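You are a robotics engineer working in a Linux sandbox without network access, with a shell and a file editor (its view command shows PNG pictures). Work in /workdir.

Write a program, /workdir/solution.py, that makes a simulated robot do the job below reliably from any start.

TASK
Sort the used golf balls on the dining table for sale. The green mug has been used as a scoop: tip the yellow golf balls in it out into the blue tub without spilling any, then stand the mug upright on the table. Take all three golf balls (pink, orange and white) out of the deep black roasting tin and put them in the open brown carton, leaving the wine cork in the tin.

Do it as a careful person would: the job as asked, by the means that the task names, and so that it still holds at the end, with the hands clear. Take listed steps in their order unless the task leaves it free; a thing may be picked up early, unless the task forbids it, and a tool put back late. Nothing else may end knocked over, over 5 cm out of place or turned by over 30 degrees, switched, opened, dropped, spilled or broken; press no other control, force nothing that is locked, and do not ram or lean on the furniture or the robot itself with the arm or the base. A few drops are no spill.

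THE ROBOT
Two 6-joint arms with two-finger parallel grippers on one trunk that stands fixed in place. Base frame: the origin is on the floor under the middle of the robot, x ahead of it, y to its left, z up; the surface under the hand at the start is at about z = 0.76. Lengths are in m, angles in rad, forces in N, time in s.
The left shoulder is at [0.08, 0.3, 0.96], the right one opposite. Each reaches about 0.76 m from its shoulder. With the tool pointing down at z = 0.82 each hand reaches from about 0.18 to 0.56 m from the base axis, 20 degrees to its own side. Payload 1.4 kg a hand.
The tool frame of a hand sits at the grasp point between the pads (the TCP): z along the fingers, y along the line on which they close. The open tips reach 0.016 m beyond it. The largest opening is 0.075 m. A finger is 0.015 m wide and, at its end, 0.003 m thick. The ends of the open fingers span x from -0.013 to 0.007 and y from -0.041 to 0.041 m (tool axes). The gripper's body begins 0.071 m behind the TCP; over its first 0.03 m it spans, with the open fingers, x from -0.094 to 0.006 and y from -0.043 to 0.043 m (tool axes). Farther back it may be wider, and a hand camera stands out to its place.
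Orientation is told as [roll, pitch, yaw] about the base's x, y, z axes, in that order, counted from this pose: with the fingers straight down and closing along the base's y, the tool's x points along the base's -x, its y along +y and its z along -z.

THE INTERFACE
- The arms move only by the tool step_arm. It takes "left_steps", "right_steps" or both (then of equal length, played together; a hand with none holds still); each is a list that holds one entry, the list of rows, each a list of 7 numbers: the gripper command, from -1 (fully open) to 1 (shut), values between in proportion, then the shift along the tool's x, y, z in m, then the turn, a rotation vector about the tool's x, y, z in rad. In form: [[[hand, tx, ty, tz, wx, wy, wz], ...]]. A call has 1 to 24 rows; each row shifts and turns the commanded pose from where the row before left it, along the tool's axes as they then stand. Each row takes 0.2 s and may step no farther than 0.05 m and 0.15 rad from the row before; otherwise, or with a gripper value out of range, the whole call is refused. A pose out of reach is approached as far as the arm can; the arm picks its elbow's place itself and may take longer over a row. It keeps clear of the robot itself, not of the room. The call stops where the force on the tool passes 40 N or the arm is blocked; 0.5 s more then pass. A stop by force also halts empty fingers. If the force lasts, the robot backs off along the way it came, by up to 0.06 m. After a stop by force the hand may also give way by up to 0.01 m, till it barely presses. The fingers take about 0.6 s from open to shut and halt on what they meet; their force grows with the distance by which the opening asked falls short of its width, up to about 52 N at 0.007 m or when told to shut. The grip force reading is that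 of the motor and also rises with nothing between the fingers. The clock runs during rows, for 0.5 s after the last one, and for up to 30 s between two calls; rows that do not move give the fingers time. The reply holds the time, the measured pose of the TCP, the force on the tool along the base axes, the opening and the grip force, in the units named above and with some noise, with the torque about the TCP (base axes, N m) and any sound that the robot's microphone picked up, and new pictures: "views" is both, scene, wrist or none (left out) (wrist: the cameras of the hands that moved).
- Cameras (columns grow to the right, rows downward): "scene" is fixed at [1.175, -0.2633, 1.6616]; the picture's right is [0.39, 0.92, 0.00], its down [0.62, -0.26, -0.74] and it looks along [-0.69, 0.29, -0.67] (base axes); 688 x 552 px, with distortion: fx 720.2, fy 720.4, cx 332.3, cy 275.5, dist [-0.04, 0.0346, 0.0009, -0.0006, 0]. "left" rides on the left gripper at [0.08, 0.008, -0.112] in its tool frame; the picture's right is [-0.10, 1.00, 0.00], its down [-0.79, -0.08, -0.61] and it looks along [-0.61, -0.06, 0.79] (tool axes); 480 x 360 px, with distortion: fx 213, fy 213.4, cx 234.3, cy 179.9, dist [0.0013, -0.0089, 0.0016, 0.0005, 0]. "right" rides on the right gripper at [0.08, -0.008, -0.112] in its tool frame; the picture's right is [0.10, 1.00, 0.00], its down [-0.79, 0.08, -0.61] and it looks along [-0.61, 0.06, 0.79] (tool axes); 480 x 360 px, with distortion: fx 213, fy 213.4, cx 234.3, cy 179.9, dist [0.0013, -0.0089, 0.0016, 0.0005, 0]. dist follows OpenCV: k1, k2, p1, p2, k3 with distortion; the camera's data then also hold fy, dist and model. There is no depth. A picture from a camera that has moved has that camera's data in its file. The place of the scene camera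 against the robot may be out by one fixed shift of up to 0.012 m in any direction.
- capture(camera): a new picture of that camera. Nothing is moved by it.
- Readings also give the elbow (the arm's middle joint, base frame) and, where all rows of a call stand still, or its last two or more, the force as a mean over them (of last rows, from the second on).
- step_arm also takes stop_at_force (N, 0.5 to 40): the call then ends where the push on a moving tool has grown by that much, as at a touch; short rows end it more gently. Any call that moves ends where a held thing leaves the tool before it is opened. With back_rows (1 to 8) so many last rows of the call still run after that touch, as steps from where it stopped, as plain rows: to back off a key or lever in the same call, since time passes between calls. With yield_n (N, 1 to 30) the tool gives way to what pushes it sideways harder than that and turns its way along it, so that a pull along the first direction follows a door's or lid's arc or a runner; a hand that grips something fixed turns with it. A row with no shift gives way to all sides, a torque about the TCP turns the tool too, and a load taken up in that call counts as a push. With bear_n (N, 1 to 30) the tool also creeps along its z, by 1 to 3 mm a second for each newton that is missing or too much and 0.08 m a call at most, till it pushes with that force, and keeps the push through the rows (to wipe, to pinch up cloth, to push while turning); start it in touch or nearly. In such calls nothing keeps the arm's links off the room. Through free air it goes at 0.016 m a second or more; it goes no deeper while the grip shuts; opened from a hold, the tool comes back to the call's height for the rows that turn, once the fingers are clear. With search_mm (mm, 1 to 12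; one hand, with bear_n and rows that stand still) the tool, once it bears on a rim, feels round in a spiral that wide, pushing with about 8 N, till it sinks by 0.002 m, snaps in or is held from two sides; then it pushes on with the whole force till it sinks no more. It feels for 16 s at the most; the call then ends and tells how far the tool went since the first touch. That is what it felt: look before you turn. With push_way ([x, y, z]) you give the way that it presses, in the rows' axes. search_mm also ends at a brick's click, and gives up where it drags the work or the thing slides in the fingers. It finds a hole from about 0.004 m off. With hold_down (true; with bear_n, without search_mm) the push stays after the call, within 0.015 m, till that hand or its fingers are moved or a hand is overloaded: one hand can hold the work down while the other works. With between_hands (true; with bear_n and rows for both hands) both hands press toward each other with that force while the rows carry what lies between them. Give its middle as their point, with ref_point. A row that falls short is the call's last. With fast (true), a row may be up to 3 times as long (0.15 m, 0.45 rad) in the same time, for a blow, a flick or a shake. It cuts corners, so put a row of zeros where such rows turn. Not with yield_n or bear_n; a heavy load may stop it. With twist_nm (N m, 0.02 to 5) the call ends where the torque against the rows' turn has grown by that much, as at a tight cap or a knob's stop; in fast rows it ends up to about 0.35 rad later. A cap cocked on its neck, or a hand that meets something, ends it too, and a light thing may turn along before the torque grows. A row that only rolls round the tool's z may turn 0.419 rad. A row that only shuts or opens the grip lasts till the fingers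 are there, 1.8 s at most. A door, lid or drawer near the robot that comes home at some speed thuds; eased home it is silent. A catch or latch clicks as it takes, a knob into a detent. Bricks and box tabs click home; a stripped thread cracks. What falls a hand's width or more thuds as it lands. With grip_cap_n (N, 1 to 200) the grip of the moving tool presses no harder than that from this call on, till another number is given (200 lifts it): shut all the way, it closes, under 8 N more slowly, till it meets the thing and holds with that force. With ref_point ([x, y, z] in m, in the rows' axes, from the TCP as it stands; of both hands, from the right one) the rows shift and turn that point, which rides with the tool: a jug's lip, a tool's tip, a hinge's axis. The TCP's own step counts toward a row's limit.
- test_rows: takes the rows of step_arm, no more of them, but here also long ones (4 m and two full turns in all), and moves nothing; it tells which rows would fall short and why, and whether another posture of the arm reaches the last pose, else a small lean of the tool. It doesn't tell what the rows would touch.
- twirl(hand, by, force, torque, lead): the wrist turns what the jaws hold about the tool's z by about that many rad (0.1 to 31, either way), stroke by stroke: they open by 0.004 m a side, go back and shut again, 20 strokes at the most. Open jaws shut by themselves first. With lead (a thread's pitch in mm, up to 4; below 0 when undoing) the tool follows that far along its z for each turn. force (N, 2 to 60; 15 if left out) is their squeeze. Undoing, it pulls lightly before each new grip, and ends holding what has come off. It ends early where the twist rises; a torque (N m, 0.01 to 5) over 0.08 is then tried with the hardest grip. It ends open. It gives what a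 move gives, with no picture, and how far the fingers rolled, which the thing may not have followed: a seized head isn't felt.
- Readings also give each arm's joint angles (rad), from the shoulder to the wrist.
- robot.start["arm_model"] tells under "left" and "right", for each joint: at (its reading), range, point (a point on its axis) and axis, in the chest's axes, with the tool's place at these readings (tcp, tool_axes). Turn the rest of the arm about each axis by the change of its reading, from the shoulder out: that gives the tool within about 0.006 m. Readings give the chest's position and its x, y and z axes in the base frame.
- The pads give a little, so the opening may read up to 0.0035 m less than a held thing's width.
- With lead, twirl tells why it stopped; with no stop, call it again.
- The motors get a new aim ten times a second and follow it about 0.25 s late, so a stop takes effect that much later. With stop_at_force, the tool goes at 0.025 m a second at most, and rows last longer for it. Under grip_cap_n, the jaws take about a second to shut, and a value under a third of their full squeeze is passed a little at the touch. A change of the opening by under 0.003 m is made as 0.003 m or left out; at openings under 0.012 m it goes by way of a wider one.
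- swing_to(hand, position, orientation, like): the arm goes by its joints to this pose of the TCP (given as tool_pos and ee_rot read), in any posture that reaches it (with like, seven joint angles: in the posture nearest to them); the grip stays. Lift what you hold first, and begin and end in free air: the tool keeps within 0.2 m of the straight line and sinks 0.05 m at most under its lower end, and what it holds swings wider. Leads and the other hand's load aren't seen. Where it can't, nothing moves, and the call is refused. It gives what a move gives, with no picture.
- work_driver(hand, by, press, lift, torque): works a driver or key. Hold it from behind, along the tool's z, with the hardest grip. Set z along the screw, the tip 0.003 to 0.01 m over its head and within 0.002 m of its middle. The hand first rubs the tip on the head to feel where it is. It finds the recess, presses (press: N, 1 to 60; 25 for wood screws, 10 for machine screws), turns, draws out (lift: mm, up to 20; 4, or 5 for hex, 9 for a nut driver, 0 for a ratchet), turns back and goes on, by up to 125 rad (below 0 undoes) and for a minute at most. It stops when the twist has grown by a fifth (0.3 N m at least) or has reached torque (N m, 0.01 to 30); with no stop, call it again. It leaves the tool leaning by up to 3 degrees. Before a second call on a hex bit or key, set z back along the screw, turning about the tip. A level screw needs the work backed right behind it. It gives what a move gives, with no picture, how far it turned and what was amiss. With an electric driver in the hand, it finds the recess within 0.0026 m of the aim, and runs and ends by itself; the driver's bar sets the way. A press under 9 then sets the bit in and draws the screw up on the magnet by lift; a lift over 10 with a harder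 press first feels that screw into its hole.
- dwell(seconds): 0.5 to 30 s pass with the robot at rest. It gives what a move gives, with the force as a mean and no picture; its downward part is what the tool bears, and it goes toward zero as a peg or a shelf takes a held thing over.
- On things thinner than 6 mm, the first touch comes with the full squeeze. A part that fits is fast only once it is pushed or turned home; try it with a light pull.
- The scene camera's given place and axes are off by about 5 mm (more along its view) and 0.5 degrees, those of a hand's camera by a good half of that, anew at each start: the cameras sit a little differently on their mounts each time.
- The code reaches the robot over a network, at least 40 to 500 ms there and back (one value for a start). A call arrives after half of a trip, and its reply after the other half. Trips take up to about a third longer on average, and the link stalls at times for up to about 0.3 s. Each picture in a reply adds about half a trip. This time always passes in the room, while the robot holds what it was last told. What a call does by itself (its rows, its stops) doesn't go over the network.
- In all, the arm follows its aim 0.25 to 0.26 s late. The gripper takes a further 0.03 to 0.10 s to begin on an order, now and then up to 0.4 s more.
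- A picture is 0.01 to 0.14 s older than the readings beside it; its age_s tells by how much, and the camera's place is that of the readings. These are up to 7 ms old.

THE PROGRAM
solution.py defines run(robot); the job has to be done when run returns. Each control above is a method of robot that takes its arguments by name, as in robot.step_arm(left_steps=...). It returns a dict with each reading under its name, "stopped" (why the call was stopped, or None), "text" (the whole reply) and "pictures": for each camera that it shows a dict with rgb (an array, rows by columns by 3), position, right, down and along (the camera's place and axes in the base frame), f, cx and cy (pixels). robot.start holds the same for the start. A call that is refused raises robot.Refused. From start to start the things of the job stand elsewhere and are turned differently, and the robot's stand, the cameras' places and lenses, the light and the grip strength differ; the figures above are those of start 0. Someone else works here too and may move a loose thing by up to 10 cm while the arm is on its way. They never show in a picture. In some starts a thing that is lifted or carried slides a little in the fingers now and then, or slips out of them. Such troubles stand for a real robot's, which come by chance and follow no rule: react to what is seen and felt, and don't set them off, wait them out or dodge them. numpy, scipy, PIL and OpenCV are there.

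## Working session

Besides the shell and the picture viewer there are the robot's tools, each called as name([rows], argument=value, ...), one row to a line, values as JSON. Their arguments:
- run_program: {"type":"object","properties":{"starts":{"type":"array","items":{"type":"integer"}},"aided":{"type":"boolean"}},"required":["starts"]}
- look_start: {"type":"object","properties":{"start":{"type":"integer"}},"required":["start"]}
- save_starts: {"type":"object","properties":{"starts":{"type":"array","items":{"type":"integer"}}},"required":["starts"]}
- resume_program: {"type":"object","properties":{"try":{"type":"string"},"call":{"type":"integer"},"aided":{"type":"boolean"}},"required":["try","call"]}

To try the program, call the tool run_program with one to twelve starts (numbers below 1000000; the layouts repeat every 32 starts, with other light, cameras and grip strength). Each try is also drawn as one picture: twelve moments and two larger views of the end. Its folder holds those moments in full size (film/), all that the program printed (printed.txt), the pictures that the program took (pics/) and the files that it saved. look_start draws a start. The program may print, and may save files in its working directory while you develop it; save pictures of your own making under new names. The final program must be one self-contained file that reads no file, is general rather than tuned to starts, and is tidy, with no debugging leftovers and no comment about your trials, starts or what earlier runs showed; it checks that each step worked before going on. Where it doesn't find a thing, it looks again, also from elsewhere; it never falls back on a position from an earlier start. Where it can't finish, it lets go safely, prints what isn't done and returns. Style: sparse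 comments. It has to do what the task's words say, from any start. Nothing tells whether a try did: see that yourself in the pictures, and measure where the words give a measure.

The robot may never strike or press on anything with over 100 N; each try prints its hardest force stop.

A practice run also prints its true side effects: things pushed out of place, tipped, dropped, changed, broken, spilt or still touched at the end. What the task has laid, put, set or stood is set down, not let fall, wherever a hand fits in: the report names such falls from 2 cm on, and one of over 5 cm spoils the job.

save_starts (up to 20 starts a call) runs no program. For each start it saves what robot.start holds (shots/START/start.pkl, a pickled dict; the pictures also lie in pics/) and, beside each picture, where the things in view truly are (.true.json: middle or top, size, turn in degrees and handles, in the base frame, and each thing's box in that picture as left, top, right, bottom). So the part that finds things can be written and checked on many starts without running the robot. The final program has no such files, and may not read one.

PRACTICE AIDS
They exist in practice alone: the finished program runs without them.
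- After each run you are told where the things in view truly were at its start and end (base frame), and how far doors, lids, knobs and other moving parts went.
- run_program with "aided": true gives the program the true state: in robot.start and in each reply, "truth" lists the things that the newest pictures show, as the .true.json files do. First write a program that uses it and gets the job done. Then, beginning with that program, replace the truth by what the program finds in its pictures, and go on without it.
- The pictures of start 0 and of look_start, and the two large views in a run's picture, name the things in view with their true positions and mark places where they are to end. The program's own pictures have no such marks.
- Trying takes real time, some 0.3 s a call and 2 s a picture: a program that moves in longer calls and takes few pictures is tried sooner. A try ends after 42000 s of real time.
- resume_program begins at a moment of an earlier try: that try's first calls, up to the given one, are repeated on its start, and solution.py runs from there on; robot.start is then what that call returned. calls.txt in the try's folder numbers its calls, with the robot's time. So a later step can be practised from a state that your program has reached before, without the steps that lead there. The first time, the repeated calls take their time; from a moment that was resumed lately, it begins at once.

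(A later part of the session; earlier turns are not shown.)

```bash
cd /workdir/dev; cat p6_task.py
```

```text
# ---------------------------------------------------------------- the job

FINDERS = {"mug": find_mug, "tub": find_tub, "carton": find_carton, "tin": find_tin}
BOXES = {"tub": TUB, "carton": CARTON, "tin": TIN}
HOMES = {"orange": "carton", "white": "carton", "pink": "carton", "yellow": "tub"}
SALE = ("orange", "white", "pink")


class Job:
    def __init__(self, robot):
        self.robot = robot
        self.left, self.right = Arm(robot, "left"), Arm(robot, "right")
        self.places, self.cork = {}, None
        self.balls = {colour: [] for colour in HOMES}
        self.strangers = {colour: [] for colour in HOMES}  # lookalikes that are no part of the job
        self.held, self.held_width = None, 0.0  # the mug in the right tool's frame, and the opening with it
        self.mug_spot, self.pour_path, self.tipped = None, [], False

    # ---- knowing where things are

    def overview(self, picture=None):
        view = View(picture or self.robot.capture(camera="scene")["pictures"]["scene"])
        view = view.without(*self.left.hulls(), *self.right.hulls())
        return view if self.held is None else view.without(self.right.tool @ self.held @ mug_points())

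    def survey(self, view, names=FINDERS):
        """Notes the places of the things that a picture shows, and returns their names."""
        found = []
        for name in names:
            if name == "mug" and self.held is not None:
                continue
            old = self.places.get(name)
            sighting = old and best_of([fit_again(view, name, old)], 0.58, 0.4)
            if not sighting or sighting.met < 0.78:
                other = FINDERS[name](view, old and old.p)
                sighting = other if other and (not sighting or other.met > sighting.met + 0.1) else sighting
            if sighting:
                self.places[name] = sighting.pose
                found.append(name)
        return found

    def holder(self, p):
        """The name of the vessel in which a point lies, or None."""
        if "mug" in self.places and self.held is None and apart(p, self.places["mug"].p) < MUG_R:
            return "mug"
        return next((n for n, box in BOXES.items() if n in self.places and Obstacle(box, self.places[n]).outside(p) < 0), None)

    def note_balls(self, view, box, colours=SALE):
        """Notes the balls in a box, and returns the colours that the picture shows."""
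        place, found = self.places[box], []
        view = view.within(place @ outline(BOXES[box], BOXES[box][2], 0.002))
        for colour in colours:
            inside = [p for p in find_balls(view, colour, place.p) if self.holder(p) == box]
            if inside:
                self.balls[colour] = inside if colour == "yellow" else inside[:1]
                found.append(colour)
        return found

    def strays(self, view, colour, doubt=0.25):
        """The balls of a colour that lie loose on the table and weren't there before."""
        return [p for p in find_balls(view, colour, doubt=doubt)
                if self.holder(p) is None and all(apart(p, q) > 0.045 for q in self.strangers[colour])]

    def calibrate(self, arm, target, distance, yaw=None):
        """Matches the hand's view of the things to the scene camera's."""
        self.travel(arm, viewpoint(arm, target, distance, yaw))
        close, far = arm.look(), self.overview()
        self.survey(far)
        shown = self.note_balls(far, "tin") if "tin" in self.places else []
        balls = [("ball", Pose(self.balls[colour][0], np.eye(3))) for colour in shown]
        correction, met = locate(close, [*self.places.items(), *balls])
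        if met > 0.5:
            arm.learn(correction, target)
            close = close.moved(correction, 0.015)
        for colour, view in itertools.product(SALE if self.tipped else HOMES, (close, far)):
            self.strangers[colour] += self.strays(view, colour, 0.35)

    def obstacles(self, hollow=(), *but):
        """All that is known to stand on the table, but for the mug or balls at the given places."""
        found = [Obstacle(box, self.places[n], n in hollow) for n, box in BOXES.items() if n in self.places]
        mug = self.places.get("mug")
        if mug and self.held is None and not any(mug is p for p in but):
            found += [post(mug.p, MUG_R, MUG_H), post(mug @ [MUG_R + 0.02, 0, 0], 0.02, MUG_H)]
        if self.cork is not None:
            found.append(post(self.cork, CORK_R, CORK_H))
        balls = [p for places in self.balls.values() for p in places if not any(p is q for q in but)]
        return found + [post(p, BALL_R, 2 * BALL_R + 0.003) for p in balls]

    def sweep(self, arm):
        return [np.array([0.5, arm.sign * y, TABLE]) for y in (0.3, 0.1, -0.1)]

    def inspect(self, arm, name, distance, load=None):
        """Looks at a thing from close by; where it isn't found there, looks for it from elsewhere."""
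        sweep = self.sweep(arm)
        for _ in range(6):
            known = name in self.places
            target = self.places[name].p if known else sweep[0]
            self.travel(arm, viewpoint(arm, target + 0.04 * UP, distance if known else 0.36), load)
            view = arm.look(load)
            if self.survey(view, [name]):
                if known and apart(self.places[name].p, target) < 0.04:
                    return view
                continue
            self.places.pop(name, None)
            self.survey(self.overview(), [name])
            if not known or (name in self.places and apart(self.places[name].p, target) < 0.02):
                sweep, distance = sweep[1:] + sweep[:1], distance + 0.04
        raise Lost(f"the {name} is not to be found")

    # ---- moving

    def travel(self, arm, goal, load=None, rest=2):
        """Takes the hand to a pose, over whatever stands on the table."""
        body = hand_points(arm.width) if load is None else np.vstack([hand_points(arm.width), load])
        floor = TABLE + (MUG_H if load is None else TUB[2])
        arm.move(*route(arm.goal, goal, body, self.obstacles(), floor, 0.02), rest=rest)

    def park(self, arm):
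        spot = np.array([0.29, arm.sign * 0.4, 0.96])
        if np.linalg.norm(arm.goal.p - spot) > 0.03:
            self.travel(arm, Pose(spot, hand_axes(arm.toward(spot), 0.0)))

    # ---- the mug

    def take_mug(self):
        arm, mug = self.right, self.places["mug"]
        grip = plan_handle_grip(arm, mug, self.obstacles((), mug))
        for stage, (offset, opening) in enumerate(zip(HANDLE_APPROACH, (0.045, 0.04, 0.03))):
            arm.set_jaws(opening, 0)
            if stage == 0:
                self.travel(arm, mug @ grip.shifted(offset), rest=1)
            else:
                arm.move(*[mug @ grip.shifted(offset + d) for d in [np.array([0.025, 0, 0.015]) * (stage == 1), 0]], pace=0.015)
            arm.trim()
            sighting = fit_standing(arm.look(), "mug", mug, 0.01)
            if sighting.met < 0.6 or apart(sighting.pose.p, mug.p) > 0.02:
                raise Trouble("the mug is not where it was")
            mug = sighting.pose
        self.places["mug"] = mug
        arm.set_jaws(0.0, 5, grip_cap_n=200)
        if not 0.008 < arm.width < 0.018:
            raise Trouble("the handle is not between the fingers")
        self.held, self.mug_spot = grip.inv(), arm.goal @ grip.inv()
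        arm.bear(4.0, self.held @ [0.003, 0, 0.045])
        arm.move(arm.goal.shifted(0.025 * UP), pace=0.006, rest=2)

    def leave_mug(self):
        arm = self.right
        self.held, self.pour_path, arm.load = None, [], 0.0
        back = -unit(arm.goal.R[:, 2] * [1, 1, 0])
        arm.set_jaws(0.045)
        arm.move(arm.goal.shifted(0.025 * back + 0.015 * UP), arm.goal.shifted(0.03 * back + 0.06 * UP), pace=0.015)

    def check_mug(self):
        """Measures how the mug sits in the hand, and returns the picture."""
        arm = self.right
        if arm.width < 0.006:
            raise Trouble("the mug has left the hand")
        view, self.held_width = arm.look(), arm.width
        held, met = mug_in_hand(view, self.held)
        if met > 0.6:
            self.held, arm.load_at = held, held @ [0.003, 0, 0.045]
        return view.without(view.tool @ self.held @ mug_body(), view.tool @ self.held @ mug_handle())

    def carry_mug(self, *poses, **options):
        self.right.move(*[pose @ self.held.inv() for pose in poses], **options)
        if abs(self.right.width - self.held_width) > 0.0006:
            self.check_mug()

    def carry_upright(self, goal):
        body = np.vstack([mug_points(), self.held.inv() @ hand_points(self.right.width)])
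        self.carry_mug(*route(self.right.goal @ self.held, goal, body, self.obstacles(), TABLE + 0.02, 0.018), pace=0.02, turn=0.08)

    def pour(self):
        arm = self.right
        self.check_mug()
        way, spout = plan_pour(arm, self.places["tub"], self.held, self.obstacles(["tub"]))

        def replan(margin):
            self.pour_path = pour_poses(self.places["tub"], way, spout, self.held, self.obstacles(["tub"]), margin)
            return self.pour_path

        self.carry_upright(replan(0.02)[0])
        for first, last, margin in ((1, 1, 0.02), (2, 3, 0.02), (4, 4, 0.015)):
            self.carry_mug(*replan(margin)[first:last + 1], pace=0.015, turn=0.07)
            arm.trim(0.003, 2)
            tub = fit_again(self.check_mug(), "tub", self.places["tub"])
            if tub.seen < 0.25 and first > 1:
                continue
            if tub.met < 0.55 or apart(tub.pose.p, self.places["tub"].p) > 0.025:
                raise Trouble("the tub is not where it was")
            self.places["tub"] = tub.pose
        *slow, steep, steepest = replan(0.012)[5:]
        self.tipped = True
        for pose in slow:
            self.carry_mug(pose, pace=0.01, turn=0.03, rest=2)
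        arm.load = 3.1
        ends = [steep, steepest] if arm.reaches([pose @ self.held.inv() for pose in (*slow, steep, steepest)], 0.05) else [steep]
        self.carry_mug(*ends, pace=0.01, turn=0.05, rest=5)

    def stand_mug(self):
        arm = self.right
        if self.pour_path:
            upright = (arm.goal @ self.held).R[2, 2]
            back = [pose.shifted(0.015 * UP) for pose in self.pour_path[::-1] if pose.R[2, 2] > upright]
            self.carry_mug((arm.goal @ self.held).shifted(0.015 * UP), *back, pace=0.025, turn=0.1)
            self.pour_path = []
        self.survey(self.check_mug(), ["tub"])
        self.survey(self.overview(), ["carton"])
        self.carry_upright(plan_stand(arm, self.mug_spot, self.held, self.obstacles()).shifted(0.02 * UP))
        self.check_mug()
        spot = plan_stand(arm, self.mug_spot, self.held, self.obstacles())
        self.carry_mug(spot.shifted(0.006 * UP), pace=0.006)
        arm.bear(0.0)
        self.carry_mug(spot, pace=0.004)
        self.places["mug"] = standing(*spot.p[:2], spot.yaw)
        self.leave_mug()

    def free_mug_hand(self):
        arm = self.right
        for _ in range(2):
            try:
                if self.held is not None and arm.width > 0.006:
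                    self.stand_mug()
                elif arm.goal.p[2] < TABLE + 0.14 or self.held is not None:
                    self.leave_mug()
                return
            except Trouble as trouble:
                print(trouble)

    def empty_mug(self):
        """Returns whether the mug stands empty."""
        arm = self.right
        self.calibrate(arm, np.array([0.52, -0.1, TABLE]), 0.42, 0.1)
        self.calibrate(arm, self.places["tub"].p + 0.04 * UP, 0.28)
        for tries_left in range(6, -1, -1):
            try:
                view = self.inspect(arm, "mug", 0.26)
                if self.tipped and mug_is_empty(view, self.places["mug"]):
                    return True
                if tries_left:
                    self.take_mug()
                    self.pour()
                    self.stand_mug()
            except Trouble as trouble:
                print(trouble)
                self.free_mug_hand()
                if self.held is None:
                    self.inspect(arm, "tub", 0.3)
        return False

    # ---- the balls

    def pick(self, arm, colour, ball):
        goal, _ = plan_ball(arm, [(0.0, ball)], self.obstacles(BOXES, ball), 0.066, 0.02)
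        arm.set_jaws(0.066, 0)
        self.travel(arm, goal.shifted(0.07 * UP), rest=1)
        arm.trim()
        near = find_balls(arm.look(), colour, ball, 0.025)
        if not near:
            raise Trouble(f"the {colour} ball is not where it was")
        for _ in range(2):
            arm.move(Pose(near[0] - goal.R @ BALL_IN_TOOL, goal.R), pace=0.02)
            arm.trim()
            near = find_balls(arm.look(), colour, near[0], 0.04)
            if not near or np.linalg.norm(near[0] - arm.tool @ BALL_IN_TOOL) < 0.005:
                break
        arm.set_jaws(0.0, 6, grip_cap_n=30)
        if arm.holds_ball():
            self.balls[colour] = [p for p in self.balls[colour] if p is not ball]
            arm.bear(0.45, BALL_IN_TOOL, 1)
            arm.move(arm.goal.shifted(0.02 * UP), pace=0.01)
        if not arm.holds_ball():
            raise Trouble(f"the {colour} ball is not in the hand")

    def put(self, arm, colour, box):
        load = ball_points(BALL_IN_TOOL)
        mates = [c for c in HOMES if HOMES[c] == box and (c != colour or c == "yellow")]

        def plan(axes=None):
            others = [p for c in HOMES for p in self.balls[c] if self.holder(p) == box]
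            return plan_put(arm, BOXES[box], self.places[box], others, self.obstacles(BOXES, *others), len(others) < 2, axes)

        for _ in range(3):
            goal = plan()
            self.travel(arm, goal.shifted(0.06 * UP), load, 1)
            arm.trim()
            view = arm.look(load)
            sighting = fit_again(view, box, self.places[box])
            if sighting.met > 0.55 and sighting.seen > 0.3 and apart(sighting.pose.p, self.places[box].p) < 0.025:
                self.places[box] = sighting.pose
                self.note_balls(view, box, mates)
                break
            self.note_balls(self.inspect(arm, box, 0.26, load), box, mates)
        goal = plan(goal.R)
        self.travel(arm, goal.shifted(0.05 * UP), load, 0)
        if not arm.holds_ball():
            raise Trouble(f"the {colour} ball has left the hand")
        arm.move(goal, pace=0.012)
        arm.trim(0.003, 1)
        self.balls[colour].append(goal @ BALL_IN_TOOL)
        self.leave_ball(arm)
        self.note_balls(arm.look(), box, {colour, *mates})

    def leave_ball(self, arm):
        arm.load = 0.0
        arm.set_jaws(max(arm.width, RELEASE), 4)
        arm.move(arm.goal.shifted(max(TABLE + 0.1 - arm.goal.p[2], 0.0) * UP), pace=0.02)

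    def look_into(self, box, colours=SALE):
        """Looks for balls in a box from close by; those that aren't seen there are forgotten."""
        arm = self.right if box in self.places and self.places[box].p[1] < -0.22 else self.left
        self.park(self.other(arm))
        view = self.inspect(arm, box, 0.34 if box == "tin" else 0.24)
        for colour in colours:
            self.balls[colour] = [p for p in self.balls[colour] if self.holder(p) != box]
        if box == "tin":
            self.cork = find_cork(view, self.places["tin"])
        return self.note_balls(view, box, colours)

    def other(self, arm):
        return self.right if arm is self.left else self.left

    def seek(self, colour):
        """The place of a ball that is not in the tin."""
        for box in ("carton", "tub", "tin"):
            if self.look_into(box, [colour]):
                return self.balls[colour][0]
        for arm in (self.left, self.right):
            self.park(self.other(arm))
            for target in self.sweep(arm)[::-1]:
                self.travel(arm, viewpoint(arm, target, 0.36))
                found = self.strays(arm.look(), colour)
                if found:
                    self.balls[colour] = [min(found, key=lambda p: apart(p, target))]
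                    return self.balls[colour][0]
        raise Lost(f"the {colour} ball is not to be found")

    def fetch(self, colour, ball):
        """Takes a ball to where it belongs."""
        box = HOMES[colour]
        arm = self.left if ball[1] > -0.12 else self.right
        self.park(self.other(arm))
        try:
            self.pick(arm, colour, ball)
            self.put(arm, colour, box)
        except Trouble as trouble:
            print(trouble)
            self.free_ball_hand(arm, colour, [box, self.holder(ball) or "tin"])

    def free_ball_hand(self, arm, colour, boxes):
        for box in [*boxes, None]:
            try:
                if not arm.holds_ball():
                    return self.leave_ball(arm)
                if box:
                    self.put(arm, colour, box)
            except Trouble as trouble:
                print(trouble)

    def move_balls(self):
        """Returns the colours that are not in the carton."""
        arm = self.left
        self.park(self.right)
        self.calibrate(arm, np.array([0.52, 0.1, TABLE]), 0.42, -0.1)
        self.calibrate(arm, self.places["carton"].p + 0.04 * UP, 0.28)
        tries = {colour: 5 for colour in SALE}
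        for _ in range(20):
            to_do = [c for c in SALE if tries[c] and not any(self.holder(p) == "carton" for p in self.balls[c])]
            if not to_do:
                there = self.look_into("carton")
                if all(c in there or not tries[c] for c in SALE):
                    return [c for c in SALE if c not in there]
                continue
            colour = to_do[0]
            tries[colour] -= 1
            try:
                ball = self.balls[colour][0] if colour in self.look_into("tin", to_do) else self.seek(colour)
                if self.holder(ball) != "carton":
                    self.fetch(colour, ball)
            except Lost as lost:
                print(lost)
                tries[colour] = 0
        return to_do

    def find_things(self):
        self.survey(self.overview(self.robot.start["pictures"]["scene"]))
        self.park(self.left)
        if len(self.places) < len(FINDERS):
            self.park(self.right)
            self.survey(self.overview())
        for name in FINDERS:
            if name not in self.places:
                arm = self.left if name == "tin" else self.right
                self.inspect(arm, name, 0.36)
                self.park(arm)

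    def work(self, undone):
        self.find_things()
        if self.empty_mug():
            undone.remove("the mug is not standing empty")
        missing = self.move_balls()
        undone.remove("the balls are not in the carton")
        undone += [f"the {colour} ball is not in the carton" for colour in missing]
        self.park(self.left)
        self.park(self.right)


def run(robot):
    undone = ["the mug is not standing empty", "the balls are not in the carton"]
    try:
        Job(robot).work(undone)
    except (Trouble, Lost, robot.Refused) as trouble:
        print(trouble)
    print("Not done: " + "; ".join(undone) if undone else "Done.")
```

```bash
cd /workdir/dev; cat p1_geometry.py p4_arm.py p5_plan.py
```

```text
"""Tips the mug's golf balls into the tub, then moves the tin's three balls to the carton."""
import copy
import itertools

import cv2
import numpy as np
from scipy import ndimage
from scipy.optimize import least_squares
from scipy.spatial.transform import Rotation

TABLE = 0.76
BALL_R = 0.0214
MUG_R, MUG_H = 0.039, 0.095
HANDLE_OUT, HANDLE_UP, HANDLE_Z, HANDLE_HALF = 0.038, 0.033, 0.053, 0.0065
TUB = (0.13, 0.13, 0.045, 0.014)  # length, width, height, corner radius
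CARTON = (0.14, 0.10, 0.045, 0.001)
TIN = (0.275, 0.20, 0.075, 0.016)
CORK_R, CORK_H = 0.012, 0.048
OPENING, RELEASE = 0.075, 0.049
CAMERA = np.array([0.08, 0.0, -0.112])  # in the tool frame
BALL_IN_TOOL = np.array([-0.003, 0.0, 0.004])
HANDLE_APPROACH = np.array([[0.045, 0, 0.075], [0.014, 0, 0.006], [0, 0, 0]])  # in the mug's frame
POUR = [(0, 0.085), (15, 0.06), (30, 0.04), (45, 0.03), (57, 0.028), (68, 0.028), (76, 0.028), (84, 0.028), (92, 0.028),
        (101, 0.028), (110, 0.028)]  # tilt in degrees, and how far the lip stays short of the tub's middle
UP = np.array([0.0, 0.0, 1.0])
FINGERS_DOWN = np.diag([-1.0, 1.0, -1.0])
rad = np.radians


# ---------------------------------------------------------------- geometry

def rot(v):
    return cv2.Rodrigues(np.asarray(v, float))[0]


def rotvec(R):
    return Rotation.from_matrix(R).as_rotvec()


def about_z(angle):
    return rot([0.0, 0.0, angle])


def unit(v):
    return v / np.maximum(np.linalg.norm(v, axis=-1, keepdims=True), 1e-9)


def heading(angle):
    return np.array([np.cos(angle), np.sin(angle), 0.0])


def bearing(v):
    return np.arctan2(v[1], v[0])


def wrap(angle, period=2 * np.pi):
    return (angle + period / 2) % period - period / 2


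def apart(a, b):
    return float(np.hypot(a[0] - b[0], a[1] - b[1]))


def hand_axes(yaw, lean):
    """Tool axes with the fingers leaning from straight down toward the heading yaw."""
    return about_z(yaw) @ rot([0.0, -lean, 0.0]) @ FINGERS_DOWN


class Pose:
    def __init__(self, p, R):
        self.p, self.R = np.array(p, float), np.array(R, float)

    def __matmul__(self, other):
        if isinstance(other, Pose):
            return Pose(self.p + self.R @ other.p, self.R @ other.R)
        return np.asarray(other, float) @ self.R.T + self.p

    def inv(self):
        return Pose(-self.R.T @ self.p, self.R.T)

    def shifted(self, d):
        return Pose(self.p + d, self.R)

    def toward(self, other, t):
        return Pose(self.p + t * (other.p - self.p), self.R @ rot(t * rotvec(self.R.T @ other.R)))

    def gap(self, other):
        return np.linalg.norm(other.p - self.p), np.linalg.norm(rotvec(self.R.T @ other.R))

    @property
    def yaw(self):
        return bearing(self.R[:, 0])


def standing(x, y, yaw, z=TABLE):
    return Pose([x, y, z], about_z(yaw))


def ring(radius, z, n=48):
    t = np.linspace(0, 2 * np.pi, n, endpoint=False)
    return np.c_[radius * np.cos(t), radius * np.sin(t), np.full(n, z)]


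def outline(box, z, inset=0.0):
    """Points round a box's rounded outline at the height z."""
    a, b, r = box[0] / 2 - inset, box[1] / 2 - inset, max(box[3] - inset, 0.0005)
    corners = []
    for k, (sx, sy) in enumerate([(1, 1), (-1, 1), (-1, -1), (1, -1)]):
        t = (k + np.linspace(0, 1, 5)) * np.pi / 2
        corners.append(np.c_[sx * (a - r) + r * np.cos(t), sy * (b - r) + r * np.sin(t), np.full(5, z)])
    return np.vstack(corners)


def handle_arc(inset=0.0, n=25):
    t = np.linspace(-np.pi / 2, np.pi / 2, n)
    return np.c_[MUG_R + (HANDLE_OUT - inset) * np.cos(t), 0 * t, HANDLE_Z + (HANDLE_UP - inset) * np.sin(t)]


# ---------------------------------------------------------------- arms

class Trouble(Exception):
    """A step did not work out."""


class Lost(Exception):
    """A thing is nowhere to be seen."""


class Arm:
    JOINTS = [0, 1, 3, 4, 5, 6]
    STIFFNESS = np.array([80.0, 80.0, 80.0, 10.0, 10.0, 10.0])  # N m per rad
    FRICTION = rad([0.15, 0.55, 0.5, 0.25, 0.25, 0.25])  # by how much a moving joint trails
    SPREAD = np.array([0.06] * 6 + [0.003] * 3 + [0.02] * 2)  # of the joints' zeros, the tool's and the base's places

    def __init__(self, robot, side):
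        self.robot, self.side, self.sign = robot, side, 1 if side == "left" else -1
        model, chest = robot.start["arm_model"][side], np.array(robot.start["chest position"])
        self.q0 = np.array(model["at"])[self.JOINTS]
        self.low, self.high = np.array(model["range"])[self.JOINTS].T
        self.low[2] = 0.35  # the elbow stays bent
        self.points = np.array(model["point"])[self.JOINTS] + chest
        self.axes = unit(np.array(model["axis"])[self.JOINTS])
        self.tool0 = Pose(model["tcp"] + chest, Rotation.from_matrix(np.array(model["tool_axes"]).T).as_matrix())
        self.errors, self.marks = np.zeros(11), []
        self.read(robot.start)
        self.aim, self.goal = self.reading, self.tool
        self.goal_q, self.sense, self.bias = self.q, np.zeros(6), np.zeros(6)
        self.load, self.load_at = 0.0, np.zeros(3)
        self.grip = -1.0

    def read(self, reply):
        turn = Rotation.from_euler("xyz", reply[self.side + "_ee_rot"]).as_matrix()
        self.reading = Pose(reply[self.side + "_tool_pos"], turn @ FINGERS_DOWN)
        self.q = np.array(reply[self.side + "_joint angles"])[self.JOINTS]
        self.tool = self.forward(self.q)[0] @ self.nominal(self.q)[0].inv() @ self.reading
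        self.width = reply[self.side + "_grip_width"]
        self.reply = reply

    def nominal(self, q):
        """The tool's pose and the joints' points and axes, as the motors have them."""
        link, points, axes = Pose(np.zeros(3), np.eye(3)), [], []
        for point, axis, angle in zip(self.points, self.axes, q - self.q0):
            points.append(link @ point)
            axes.append(link.R @ axis)
            turn = rot(axis * angle)
            link = link @ Pose(point - turn @ point, turn)
        return link @ self.tool0, np.array(points), np.array(axes)

    def forward(self, q, errors=None):
        """The same in the scene camera's frame, corrected by what has been learnt."""
        errors = self.errors if errors is None else errors
        tool, points, axes = self.nominal(q + errors[:6])
        shift = np.r_[errors[9:], 0.0]
        return Pose(tool @ errors[6:9] + shift, tool.R), points + shift, axes

    def learn(self, correction, around):
        """Calibrates the arm from a correction of its present pose, measured on things round a point."""
        known = around + np.vstack([ring(0.15, 0.0, 3), 0.1 * UP])
        self.marks.append((self.q, (correction @ self.forward(self.q)[0]).inv() @ known, known))

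        def misses(errors):
            rows = [errors / self.SPREAD, (self.forward(self.q0, errors * (np.arange(11) < 9))[0].p - self.tool0.p) / 0.004]
            rows += [(self.forward(q, errors)[0] @ seen - known).ravel() / 0.003 for q, seen, known in self.marks]
            return np.concatenate(rows)

        self.errors = least_squares(misses, self.errors, x_scale=self.SPREAD, loss="soft_l1", f_scale=2).x
        self.goal = self.forward(self.goal_q)[0]
        self.read(self.reply)

    def solve(self, pose, q=None, roughly=False):
        """The posture for a pose, or None; roughly, the tool may lean off by up to 0.3 rad to get there."""
        q, weight = self.q0 if q is None else q, 0.03 if roughly else 0.3
        for _ in range(30):
            tool, points, axes = self.forward(q)
            error = np.r_[pose.p - tool.p, weight * cv2.Rodrigues(pose.R @ tool.R.T)[0].ravel()]
            if np.linalg.norm(error) < 1e-4:
                return q
            J = np.vstack([np.cross(axes, tool.p - points).T, weight * axes.T])
            if roughly:
                pull = J.T @ error
                J = J * ~((q <= self.low) & (pull < 0) | (q >= self.high) & (pull > 0))
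            step = np.linalg.solve(J.T @ J + 1e-4 * np.eye(6), J.T @ error)
            q = np.clip(q + step * min(1.0, 0.5 / np.abs(step).max()), self.low, self.high)
        length, angle = self.forward(q)[0].gap(pose)
        return q if roughly and length < 0.006 and angle < 0.3 else None

    def slack(self, q):
        """How far a posture is from the joints' ends, in rad."""
        if q is None:
            return -1.0
        return min((q - self.low).min(), (self.high - q).min())

    def reaches(self, poses, slack=0.12):
        q = None
        for pose in poses:
            q = self.solve(pose, q)
            if self.slack(q) < slack:
                return False
        return True

    def hulls(self):
        """Convex bodies round the links and the hand."""
        joints = self.forward(self.q)[1]
        cube = np.array([[x, y, z] for x in (-1, 1) for y in (-1, 1) for z in (-1, 1)]) * 0.04
        ends = [*joints[1:], self.tool @ [-0.044, 0, -0.08]]
        links = [np.vstack([a + cube, b + cube]) for a, b in zip(ends, ends[1:])]
        return [*links, self.tool @ hand_points(self.width)]

    def toward(self, point):
        return bearing(np.asarray(point) - self.points[0])

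    def command_for(self, q):
        """The pose to ask for so that the soft joints, with their load and friction, come to q."""
        tool, points, axes = self.forward(q)
        sag = np.cross(axes, tool @ self.load_at - points) @ (-self.load * UP) / self.STIFFNESS
        return self.nominal(np.clip(q + self.FRICTION * self.sense + self.bias - sag, self.low, self.high))[0]

    def send(self, aims, rest, **options):
        rows, last = [], self.aim
        for aim in aims:
            length, angle = last.gap(aim)
            n = int(max(np.ceil(length / 0.048), np.ceil(angle / 0.145), 1))
            for i in range(n):
                step = last.toward(aim, i / n).inv() @ last.toward(aim, (i + 1) / n)
                rows.append([float(v) for v in (self.grip, *step.p, *rotvec(step.R))])
            last = aim
        rows += [[self.grip] + [0.0] * 6] * rest
        for i in range(0, len(rows), 24):
            self.read(self.robot.step_arm(**{self.side + "_steps": [rows[i:i + 24]]}, **options))
            if self.reply["stopped"]:
                self.aim, self.goal = self.reading, self.tool
                self.goal_q, self.sense, self.bias = self.q, np.zeros(6), np.zeros(6)
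                raise Trouble(f"the {self.side} arm was stopped: {self.reply['stopped']}")
        self.aim = last

    def move(self, *poses, pace=0.035, turn=0.11, rest=1, **options):
        """Goes through the poses in straight lines."""
        postures, last = [self.goal_q], self.goal
        for pose in poses:
            length, angle = last.gap(pose)
            n = int(max(np.ceil(length / pace), np.ceil(angle / turn), 1))
            for i in range(1, n + 1):
                q = self.solve(last.toward(pose, i / n), postures[-1])
                postures.append(self.solve(last.toward(pose, i / n), postures[-1], True) if q is None else q)
                if postures[-1] is None:
                    raise Trouble(f"a pose is out of the {self.side} arm's reach")
            last = pose
        aims = []
        for before, q in zip(postures, postures[1:]):
            self.sense = np.clip(self.sense + (q - before) / 0.002, -1, 1)
            aims.append(self.command_for(q))
        self.goal, self.goal_q = last, postures[-1]
        self.send(aims, rest, **options)

    def trim(self, within=0.002, tries=3):
        """Corrects what the joints still trail behind the goal."""
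        for _ in range(tries):
            length, angle = self.tool.gap(self.goal)
            reached = self.solve(self.tool, self.goal_q)
            if reached is None or (length < within and angle < 10 * within):
                break
            error = self.goal_q - reached
            error[np.abs(error) < 0.0015] = 0.0
            self.sense = np.where(error == 0, self.sense, np.sign(error))
            self.bias = np.clip(self.bias + 0.8 * error, -3 * self.FRICTION - 0.02, 3 * self.FRICTION + 0.02)
            self.send([self.command_for(self.goal_q)], 1)

    def bear(self, load, at=None, rows=3):
        """Takes up or hands over a load, in N, without moving."""
        self.load_at = self.load_at if at is None else np.array(at, float)
        aims = []
        for self.load in np.linspace(self.load, load, rows + 1)[1:]:
            aims.append(self.command_for(self.goal_q))
        self.send(aims, 0)

    def set_jaws(self, opening, rest=3, **options):
        self.grip = float(np.clip(1 - 2 * opening / OPENING, -1, 1))
        self.send([], rest, **options)

    def holds_ball(self):
        return self.grip > 0.9 and 0.034 < self.width < 0.047

    def look(self, load=None):
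        view = View(self.robot.capture(camera=self.side)["pictures"][self.side], self.reading, self.width)
        view = view.moved(self.tool @ self.reading.inv(), 0.015 if self.marks else 0.05)
        return view if load is None else view.without(self.tool @ load)


# ---------------------------------------------------------------- planning

def hand_points(opening):
    """Points on the fingers, the gripper's body, its camera and the wrist, in the tool frame."""
    fingers = [(x, side * (opening / 2 + y), 0.016 - back)
               for back in np.linspace(0, 0.076, 11)
               for x in np.linspace(0.007, -0.013 - 1.07 * back, 3 + int(back / 0.012))
               for y in (0.0, 0.003 + 0.33 * back) for side in (-1, 1)]
    body = [(x, y, z) for x in np.linspace(-0.094, 0.006, 6) for y in np.linspace(-0.05, 0.05, 6) for z in (-0.065, -0.1)]
    camera = CAMERA + [(x, y, z) for x in (-0.014, 0.014) for y in (-0.022, 0, 0.022) for z in (-0.014, 0.014)]
    stalk = np.linspace(CAMERA, [-0.01, 0, -0.17], 6)
    wrist = np.vstack([ring(0.04, z, 8) for z in (-0.14, -0.2)]) + [-0.044, 0, 0]
    return np.vstack([fingers, body, camera, stalk, wrist])


def mug_points():
    return np.vstack([*[ring(MUG_R, z, 24) for z in np.linspace(0, MUG_H, 9)], ring(0.02, 0, 8), handle_arc(0, 13)])


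def ball_points(middle):
    return middle + np.vstack([ring(BALL_R * np.cos(t), BALL_R * np.sin(t), 12) for t in rad([-75, -45, -15, 15, 45, 75])])


class Obstacle:
    """A rounded rectangle drawn up from the table, filled or as a thin wall."""

    def __init__(self, box, pose, hollow=False):
        self.box, self.inverse, self.hollow = box, pose.inv(), hollow
        self.top = pose.p[2] + box[2]

    def outside(self, points):
        e = np.abs((self.inverse @ points)[..., :2]) - np.array(self.box[:2]) / 2 + self.box[3]
        return np.linalg.norm(np.maximum(e, 0), axis=-1) + np.minimum(e.max(-1), 0) - self.box[3]

    def across(self, points):
        outside = self.outside(points)
        return np.maximum(np.abs(outside + 0.0015) - 0.0015 if self.hollow else outside, 0)


def post(p, radius, height):
    return Obstacle((2 * radius, 2 * radius, height, radius), standing(p[0], p[1], 0.0))


def gaps(obstacles, points):
    return np.min([np.hypot(o.across(points), np.maximum(points[..., 2] - o.top, 0)) for o in obstacles], axis=0)


def rise_needed(obstacles, floor, points, margin):
    """By how much the points must rise to clear everything by the margin; below zero if they may sink."""
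    rise = floor + margin - points[:, 2].min()
    for o in obstacles:
        across = o.across(points)
        near = across < margin
        if near.any():
            rise = max(rise, (o.top + np.sqrt(margin ** 2 - across[near] ** 2) - points[near, 2]).max())
    return rise


def route(start, goal, body, obstacles, floor, margin):
    """The straight way between two poses, raised wherever the body needs it."""
    length, angle = start.gap(goal)
    path = [start.toward(goal, t) for t in np.linspace(0, 1, int(max(length / 0.03, angle / 0.11)) + 2)]
    heights = [pose.p[2] + max(rise_needed(obstacles, floor, pose @ body, margin), 0) for pose in path]
    heights = ndimage.maximum_filter1d(heights, 3, mode="nearest")
    return [Pose([*pose.p[:2], z], pose.R) for pose, z in zip(path, heights)] + [goal]


def viewpoint(arm, target, distance, yaw=None, leans=(5, 15, 25, 35, 45, 55)):
    """A pose from which the hand's camera sees the target clear of the fingers, as steeply as the arm can."""
    yaw = arm.toward(target) if yaw is None else yaw
    for lean in rad(leans):
        for turn in rad([0, 15, -15]):
            R = hand_axes(yaw + turn, lean)
            pose = Pose(target - R @ (CAMERA + distance * unit(np.array([-0.3, 0, 1]))), R)
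            if arm.reaches([pose], 0.15):
                return pose
    raise Trouble(f"the {arm.side} hand cannot look there")


def plan_ball(arm, spots, obstacles, opening, enough, axes=None):
    """The tool pose with the most room that has the ball at one of the spots, given with their costs."""
    hand = hand_points(opening) - BALL_IN_TOOL
    sight = np.linspace(0.2, 1, 20)[:, None] * (CAMERA - BALL_IN_TOOL)
    costs, places = map(np.array, zip(*spots))
    facing = arm.toward(places[0])
    ways = [(0.0, axes)] if axes is not None else [
        (0.002 * abs(turn) + 0.015 * (lean - 0.3) ** 2, hand_axes(facing + turn, lean))
        for turn in rad(np.arange(-90, 91, 15)) for lean in rad([0, 10, 20, 30, 37, 44, 50])]
    options = []
    for awkward, R in ways:
        if arm.reaches([Pose(places.mean(0) - R @ BALL_IN_TOOL + dz * UP, R) for dz in (0.07, 0.0)], 0.01):
            points = hand @ R.T
            room = gaps(obstacles, places[:, None] + points[points[:, 2] < 0.1])
            blind = len(spots) == 1 and gaps(obstacles, places[0] + sight @ R.T).min() < 0.008
            total = costs + awkward + 0.004 * blind + 0.0002 * (room < 0.004).sum(1) - np.minimum(room.min(1), enough)
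            options += [(cost, gap, Pose(place - R @ BALL_IN_TOOL, R)) for cost, gap, place in zip(total, room.min(1), places)]
    for _, gap, pose in sorted(options, key=lambda o: o[0])[:400]:
        if arm.reaches([pose.shifted(0.07 * UP), pose], 0.12 if axes is None else 0.02):
            return pose, gap
    raise Trouble(f"the {arm.side} hand cannot reach the spot")


def plan_put(arm, box, place, others, obstacles, filling, axes=None):
    """The pose at which to let a ball go in a box; while that is filling, at its far side, to leave room for more."""
    side = np.sign(heading(arm.toward(place.p)) @ place.R[:, 1])
    seats = [place @ [end * (box[0] / 2 - 0.045), side * (box[1] / 2 - 0.031), 0] for end in (-1, 1)]
    spots = []
    for x, y, drop in itertools.product(np.linspace(-1, 1, 13) * (box[0] / 2 - 0.032),
                                        np.linspace(-1, 1, 7) * (box[1] / 2 - 0.031), (0.002, 0.008)):
        p = place @ [x, y, BALL_R + 0.002 + drop]
        room = min([Obstacle(box, place, True).across(p) - BALL_R, *[apart(p, q) - 2 * BALL_R + 0.004 for q in others]])
        spots.append((0.3 * drop - 1.5 * min(room, 0.006) + 0.8 * filling * min(apart(p, seat) for seat in seats), p))
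    obstacles = obstacles + [post(p, 0.012, 2 * BALL_R) for p in others]
    return plan_ball(arm, sorted(spots, key=lambda s: s[0])[:50], obstacles, RELEASE, 0.008, axes)[0]


def plan_handle_grip(arm, mug, obstacles):
    """The tool's pose in the mug's frame: the fingers hold the handle and their tips bear on the wall."""
    options = []
    for lean in (55, 50, 45, 40):
        grip = Pose([0.056, 0, 0.056], hand_axes(np.pi, rad(lean)))
        poses = [mug @ grip.shifted(offset) for offset in HANDLE_APPROACH]
        if arm.reaches(poses):
            room = min(gaps(obstacles, pose @ hand_points(0.045)).min() for pose in poses)
            options.append((min(room, 0.016) + 1e-5 * lean, grip))
    if not options:
        raise Trouble("the mug's handle is out of reach")
    return max(options, key=lambda o: o[0])[1]


def pouring_pose(tub, way, spout, tilt, short):
    """The mug tilted toward the heading way, over the spot of its rim that lies spout from the handle's opposite."""
    R = rot(tilt * heading(way + np.pi / 2)) @ about_z(way - spout + np.pi)
    lip = np.array([-MUG_R * np.cos(spout), -MUG_R * np.sin(spout), MUG_H])
    return Pose(tub.p - short * heading(way) - R @ lip, R)


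def pour_poses(tub, way, spout, held, obstacles, margin=0.012):
    """The mug's poses through a pour, each as low as the mug and the hand may go."""
    body = np.vstack([mug_points(), held.inv() @ hand_points(0.013)])
    poses = [pouring_pose(tub, way, spout, rad(tilt), short) for tilt, short in POUR]
    return [pose.shifted(UP * rise_needed(obstacles, tub.p[2] + 0.03, pose @ body, margin)) for pose in poses]


def plan_pour(arm, tub, held, obstacles):
    """The heading and the spout with which the arm can pour from the least height."""
    options = []
    facing = arm.toward(tub.p)
    for way in facing + rad(np.arange(50, 126, 7.5)):
        for spout in rad(np.arange(25, 101, 10)):
            if not arm.reaches([pouring_pose(tub, way, spout, rad(95), 0.028).shifted(0.12 * UP) @ held.inv()], 0.02):
                continue
            poses = pour_poses(tub, way, spout, held, obstacles)
            q, slacks = None, []
            for pose in [*poses[:-2:2], *poses[-2:]]:
                q = arm.solve(pose @ held.inv(), q)
                slacks.append(arm.slack(q))
                if slacks[-1] < 0.04:
                    break
            if len(slacks) == 7:
                height = np.mean([pose.p[2] for pose in poses[6:9]])
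                ease = 0.15 * min(*slacks[:-1], 0.3) + 0.008 * (slacks[-1] > 0.08)
                options.append((height - ease + 0.004 * abs(way - facing - rad(70)) - 0.01 * spout, way, spout))
    if not options:
        raise Trouble("the tub is out of reach")
    return min(options)[1:]


def plan_stand(arm, spot, held, obstacles):
    """The free pose nearest to spot in which the mug can be let go, tipped on its foot's edge if the hand needs that."""
    hand, foot = held.inv() @ hand_points(0.045), np.array([0.004 - MUG_R, 0, 0])
    shifts = sorted(itertools.product(np.arange(-3, 4) * 0.02, np.arange(-6, 5) * 0.02), key=lambda d: np.hypot(2 * d[0], d[1]))
    for shift, tip in itertools.product(shifts, rad([0, 5, 10, 15, 20, 25])):
        turn = rot([0, -tip, 0])
        pose = spot.shifted([*shift, 0]) @ Pose(foot - turn @ foot, turn)
        if (pose @ hand)[:, 2].min() > spot.p[2] + 0.012 and gaps(obstacles, pose @ np.vstack([hand, mug_points()])).min() > 0.005:
            if arm.reaches([pose @ held.inv()], 0.05):
                return pose
    return spot
```

```bash
cd /workdir/dev; cat p2_vision.py
```

```text
# ---------------------------------------------------------------- pictures

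class View:
    """One picture with its camera; a hand's picture also knows what the hand hides."""

    def __init__(self, picture, tool=None, opening=OPENING):
        self.rgb = picture["rgb"].astype(np.float32)
        self.h, self.w = self.rgb.shape[:2]
        self.eye = np.array(picture["position"], float)
        self.axes = np.array([picture["right"], picture["down"], picture["along"]], float)
        self.f = np.array([picture["f"], picture.get("fy", picture["f"])], float)
        self.c = np.array([picture["cx"], picture["cy"]], float)
        self.dist = np.array(picture.get("dist", np.zeros(5)), float)
        self.tool = tool
        self.sway = 1e-4 if tool is None else 0.05  # how far the camera may lean unbeknown, in rad
        self.hidden = np.zeros((self.h, self.w), np.uint8)
        self.layers = {}
        if tool is not None:
            self.hide_hand(opening)

    def hide_hand(self, opening):
        finger = np.array([[0.006, 0, 0.017], [-0.011, 0, 0.017], [0.006, 0.003, 0.017], [0.008, 0, -0.06],
                           [-0.09, 0, -0.06], [0.008, 0.03, -0.054], [0.008, 0.03, -0.075]])
        body = [[x, y, z] for x in (-0.09, 0.006) for y in (-0.06, 0.06) for z in (-0.064, -0.11)]
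        for part in (body, *[(finger + [0, opening / 2, 0]) * [1, s, 1] for s in (-1, 1)]):
            self.hidden |= self.region(self.tool @ part)
        self.hidden = cv2.dilate(self.hidden, cv2.getStructuringElement(cv2.MORPH_ELLIPSE, (11, 11)))

    def without(self, *bodies):
        """The same picture, less what these convex bodies hide."""
        other = copy.copy(self)
        for body in bodies:
            other.hidden = other.hidden | cv2.dilate(self.region(body), np.ones((7, 7), np.uint8))
        return other

    def within(self, mouth):
        """The same picture, as far as it shows through an opening."""
        other = copy.copy(self)
        other.hidden = self.hidden | (1 - self.region(mouth))
        return other

    def moved(self, by, sway):
        """The same picture, taken from a corrected place."""
        other = copy.copy(self)
        other.eye, other.axes, other.tool, other.sway = by @ self.eye, self.axes @ by.R.T, by @ self.tool, sway
        return other

    def project(self, points):
        v = (np.asarray(points, float) - self.eye) @ self.axes.T
        xy = v[..., :2] / np.maximum(v[..., 2:], 0.005)
        r2 = np.minimum((xy ** 2).sum(-1, keepdims=True), 2.5)
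        k1, k2, p1, p2, k3 = self.dist
        skew = np.array([p2, p1])
        xy = xy * (1 + r2 * (k1 + r2 * (k2 + r2 * k3)) + 2 * np.clip(xy @ skew, -0.01, 0.01)[..., None]) + r2 * skew
        return xy * self.f + self.c

    def rays(self, uv):
        K = np.array([[self.f[0], 0, self.c[0]], [0, self.f[1], self.c[1]], [0, 0, 1]])
        xy = cv2.undistortPoints(np.asarray(uv, float).reshape(-1, 1, 2), K, self.dist).reshape(-1, 2)
        return unit(np.c_[xy, np.ones(len(xy))] @ self.axes)

    def at_height(self, uv, z):
        d = self.rays(uv)
        return self.eye + d * ((z - self.eye[2]) / np.minimum(d[:, 2], -1e-3))[:, None]

    def pixels_per_m(self, point):
        return self.f[0] / max((point - self.eye) @ self.axes[2], 0.02)

    def sample(self, layer, uv):
        flat = np.clip(uv.reshape(-1, 2), -1e4, 1e4)
        return ndimage.map_coordinates(layer, flat.T[::-1], order=1, mode="nearest").reshape(uv.shape[:-1])

    def shows(self, uv):
        u, v = np.moveaxis(np.clip(uv, -9, 9999).round().astype(int), -1, 0)
        inside = (u > 0) & (v > 0) & (u < self.w - 1) & (v < self.h - 1)
        return inside & (self.hidden[v.clip(0, self.h - 1), u.clip(0, self.w - 1)] == 0)

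    def region(self, points):
        mask = np.zeros((self.h, self.w), np.uint8)
        uv = np.clip(self.project(points), -3000, 3000)
        cv2.fillConvexPoly(mask, cv2.convexHull((uv * 8).round().astype(np.int32)), 1, shift=3)
        return mask

    def layer(self, name):
        """How strongly each pixel has a colour, in grey levels."""
        if name not in self.layers:
            r, g, b = cv2.split(cv2.GaussianBlur(self.rgb, (0, 0), 0.7))
            self.layers[name] = LAYERS[name](r, g, b)
        return self.layers[name]

    def mask(self, name):
        share, least = MASKS[name]
        level = self.layer(name)
        return ((level > share * self.layer("light")) & (level > least)).astype(np.uint8)

    def blobs(self, mask, least=12):
        n, labels, stats, middles = cv2.connectedComponentsWithStats(mask.astype(np.uint8))
        order = [i for i in np.argsort(-stats[:, 4]) if i > 0 and stats[i, 4] >= least]
        return [(labels == i, stats[i, 4], middles[i]) for i in order[:25]]


LAYERS = {
    "light": lambda r, g, b: np.maximum(np.maximum(r, g), b),
    "grey": lambda r, g, b: (r + g + b) / 3,
    "red": lambda r, g, b: r,
    "warm": lambda r, g, b: r - b,
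    "green": lambda r, g, b: np.minimum(g - r, g - b),
    "blue": lambda r, g, b: np.minimum(b - r, 2 * (b - g)),
    "yellow": lambda r, g, b: np.minimum(r, g) - b - np.abs(r - g),
    "orange": lambda r, g, b: np.minimum(r - g, 3 * (g - b) + 0.1 * r),
    "pink": lambda r, g, b: np.minimum(r - g, 3 * (b - g) + 0.45 * r),
    "white": lambda r, g, b: np.minimum(np.minimum(r, g), b),
}
MASKS = {"green": (0.17, 9), "blue": (0.38, 18), "yellow": (0.42, 18), "orange": (0.42, 20), "pink": (0.27, 16),
         "white": (0.68, 60)}  # least share of the brightness, and least level


def rim_of_hull(view, points, spacing=4.0):
    """Points along the outline of a convex body in a picture, and the outline's outward normals."""
    uv = view.project(points)
    order = cv2.convexHull(uv.astype(np.float32), returnPoints=False).ravel()
    return along_path(view, points[np.r_[order, order[0]]], uv.mean(0), spacing)


def along_path(view, path, inside, spacing=4.0):
    uv = view.project(path)
    step = np.diff(uv, axis=0)
    length = np.minimum(np.linalg.norm(step, axis=1), 500) + 1e-6
    s = np.r_[0, np.cumsum(length)]
    at = np.linspace(0, s[-1], int(np.clip(s[-1] / spacing, 12, 200)) + 1)[:-1] + 1e-7
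    i = np.searchsorted(s, at) - 1
    points = path[i] + ((at - s[i]) / length[i])[:, None] * (path[i + 1] - path[i])
    normals = unit(step[i] @ np.array([[0, 1], [-1, 0]]))
    return points, normals * np.sign(((uv[i] - inside) * normals).sum(1, keepdims=True))


def colour_step(name):
    def strength(view, lines):
        level = view.sample(view.layer(name), lines)
        light = view.sample(view.layer("light"), lines)
        drop = -np.gradient(level, axis=1) * 2
        coloured = np.roll(level / (light + 10), 5, axis=1) > 0.6 * MASKS[name][0]
        return drop * coloured / 6
    return strength


def fit_edges(view, model, place, start, spread, reaches=(16, 10, 6, 4, 3, 3)):
    """Moves a model's parameters till its edges lie on the picture's.

    Returns the parameters, the share of its visible edges that were met, and the share that is visible.
    """
    start, spread = np.array(start, float), np.array(spread, float)
    x = start.copy()
    met = seen = 0.0
    for reach in reaches:
        pose = place(x)
        points, normals = zip(*[edges(view, pose) for edges, _ in model])
        cuts = np.cumsum([len(p) for p in points])[:-1]
        points, normals = np.vstack(points), np.vstack(normals)
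        local, uv = pose.inv() @ points, view.project(points)
        offsets = np.arange(-reach - 3, reach + 3.1, 0.5)
        lines = uv[:, None] + offsets[:, None] * normals[:, None]
        score = np.vstack([strength(view, part) for (_, strength), part in zip(model, np.split(lines, cuts))])
        score *= view.shows(lines) * (np.abs(offsets) <= reach)
        best = np.argmax(score * np.exp(-0.5 * (offsets / reach) ** 2), axis=1).clip(1, len(offsets) - 2)
        lo, mid, hi = (score[np.arange(len(uv)), best + k] for k in (-1, 0, 1))
        shift = offsets[best] + 0.25 * np.clip((hi - lo) / np.maximum(2 * mid - lo - hi, 1e-6), -1, 1)
        visible = view.shows(uv + 2 * normals) & view.shows(uv - 2 * normals)
        weight = np.clip(mid, 0, 1) * (mid > 0.4) * visible * view.shows(uv + (shift + 1.5)[:, None] * normals)
        if (weight > 0).sum() < 8:
            return x, 0.0, visible.mean()
        target = (uv * normals).sum(1) + shift

        def miss(y):
            return (view.project(place(y) @ local) * normals).sum(1) - target

        for _ in range(3):
            e = miss(x)
            J = np.stack([(miss(x + 0.01 * d) - e) / 0.01 for d in np.diag(spread)], axis=1)
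            w = weight / (1 + (e / (0.25 * reach)) ** 2) / (0.3 * reach) ** 2
            x = x - spread * np.linalg.solve(J.T @ (J * w[:, None]) + np.eye(len(x)), J.T @ (w * e) + (x - start) / spread)
        met = ((np.abs(miss(x)) < 1.5) & (weight > 0)).sum() / max(visible.sum(), 1)
        seen = visible.mean()
    return x, met, seen


def any_step(view, lines):
    change = sum(np.gradient(view.sample(view.layer(name), lines), axis=1) ** 2 for name in ("grey", "warm", "green"))
    return 2 * np.sqrt(change) / (2.5 + 0.025 * view.sample(view.layer("light"), lines))


def dark_step(view, lines):
    light = view.sample(view.layer("light"), lines)
    return 2 * np.gradient(light, axis=1) / 6 * (np.roll(light, 5, axis=1) < 30)


def card_step(view, lines):
    """The step up from a carton's shaded inside to its lit rim."""
    red = view.sample(view.layer("red"), lines)
    brown = np.roll(view.sample(view.layer("warm"), lines) > 0.25 * red + 3, 4, axis=1)
    return 2 * np.gradient(red, axis=1) / (2 + 0.02 * red) * brown


def card_border(view, lines):
    red = view.sample(view.layer("red"), lines)
    return any_step(view, lines) * np.roll(view.sample(view.layer("warm"), lines) > 0.2 * red + 3, 4, axis=1)


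def mug_body():
    return np.vstack([ring(MUG_R - 0.004, 0), ring(MUG_R - 0.001, 0.0015), ring(MUG_R, 0.005), ring(MUG_R, MUG_H - 0.001)])


def mug_handle():
    return np.vstack([handle_arc(0.001) + [0, y, 0] for y in (-HANDLE_HALF, HANDLE_HALF)])


def mug_edges(view, pose, with_handle=True):
    """The border of the mug's green outside."""
    eye = pose.inv() @ view.eye
    body, handle = pose @ mug_body(), pose @ mug_handle()
    points, normals = rim_of_hull(view, body)
    keep = cv2.dilate(view.region(handle), np.ones((5, 5), np.uint8)).astype(np.float32)
    keep = (view.sample(keep, view.project(points)) < 0.5) | (not with_handle)
    parts = []
    if eye[2] > MUG_H:
        keep &= (pose.inv() @ points)[:, 2] < MUG_H - 0.004
        t = bearing(eye) + np.linspace(-0.9, 0.9, 25) * np.arccos(min(MUG_R / np.hypot(*eye[:2]), 1))
        lip = pose @ np.c_[(MUG_R - 0.001) * np.cos(t), (MUG_R - 0.001) * np.sin(t), 0 * t + MUG_H]
        parts.append(along_path(view, lip, view.project(pose @ [0, 0, -0.05])))
    parts.append((points[keep], normals[keep]))
    points, normals = rim_of_hull(view, handle, 2.5)
    keep = cv2.dilate(view.region(body), np.ones((5, 5), np.uint8)).astype(np.float32)
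    keep = (view.sample(keep, view.project(points)) < 0.5) & with_handle
    parts.append((points[keep], normals[keep]))
    return np.vstack([p for p, _ in parts]), np.vstack([n for _, n in parts])


def box_body(box):
    return np.vstack([outline(box, 0.002, 0.001), outline(box, box[2])])


def box_edges(box):
    return lambda view, pose: rim_of_hull(view, pose @ box_body(box))


def carton_edges(view, pose):
    rim = pose @ outline(CARTON, CARTON[2], 0.003)
    return along_path(view, np.vstack([rim, rim[:1]]), view.project(rim.mean(0)))


def ball_edges(view, pose):
    sight = pose.p - view.eye
    sine = BALL_R / np.linalg.norm(sight)
    a = unit(np.cross(sight, view.axes[0]))
    disc = ring(BALL_R * np.sqrt(1 - sine ** 2), -BALL_R * sine) @ np.array([a, np.cross(unit(sight), a), unit(sight)])
    return along_path(view, pose.p + np.vstack([disc, disc[:1]]), view.project(pose.p), 2.5)


def on_table(view):
    """Places a thing by x, y, z, yaw and the two angles by which the hand leans unbeknown to its motors."""
    pivot = view.eye if view.tool is None else view.tool.p

    def place(x):
        back = rot([-x[4], -x[5], 0.0])
        return Pose(pivot + back @ (x[:3] - pivot), back @ about_z(x[3]))
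    return place
```

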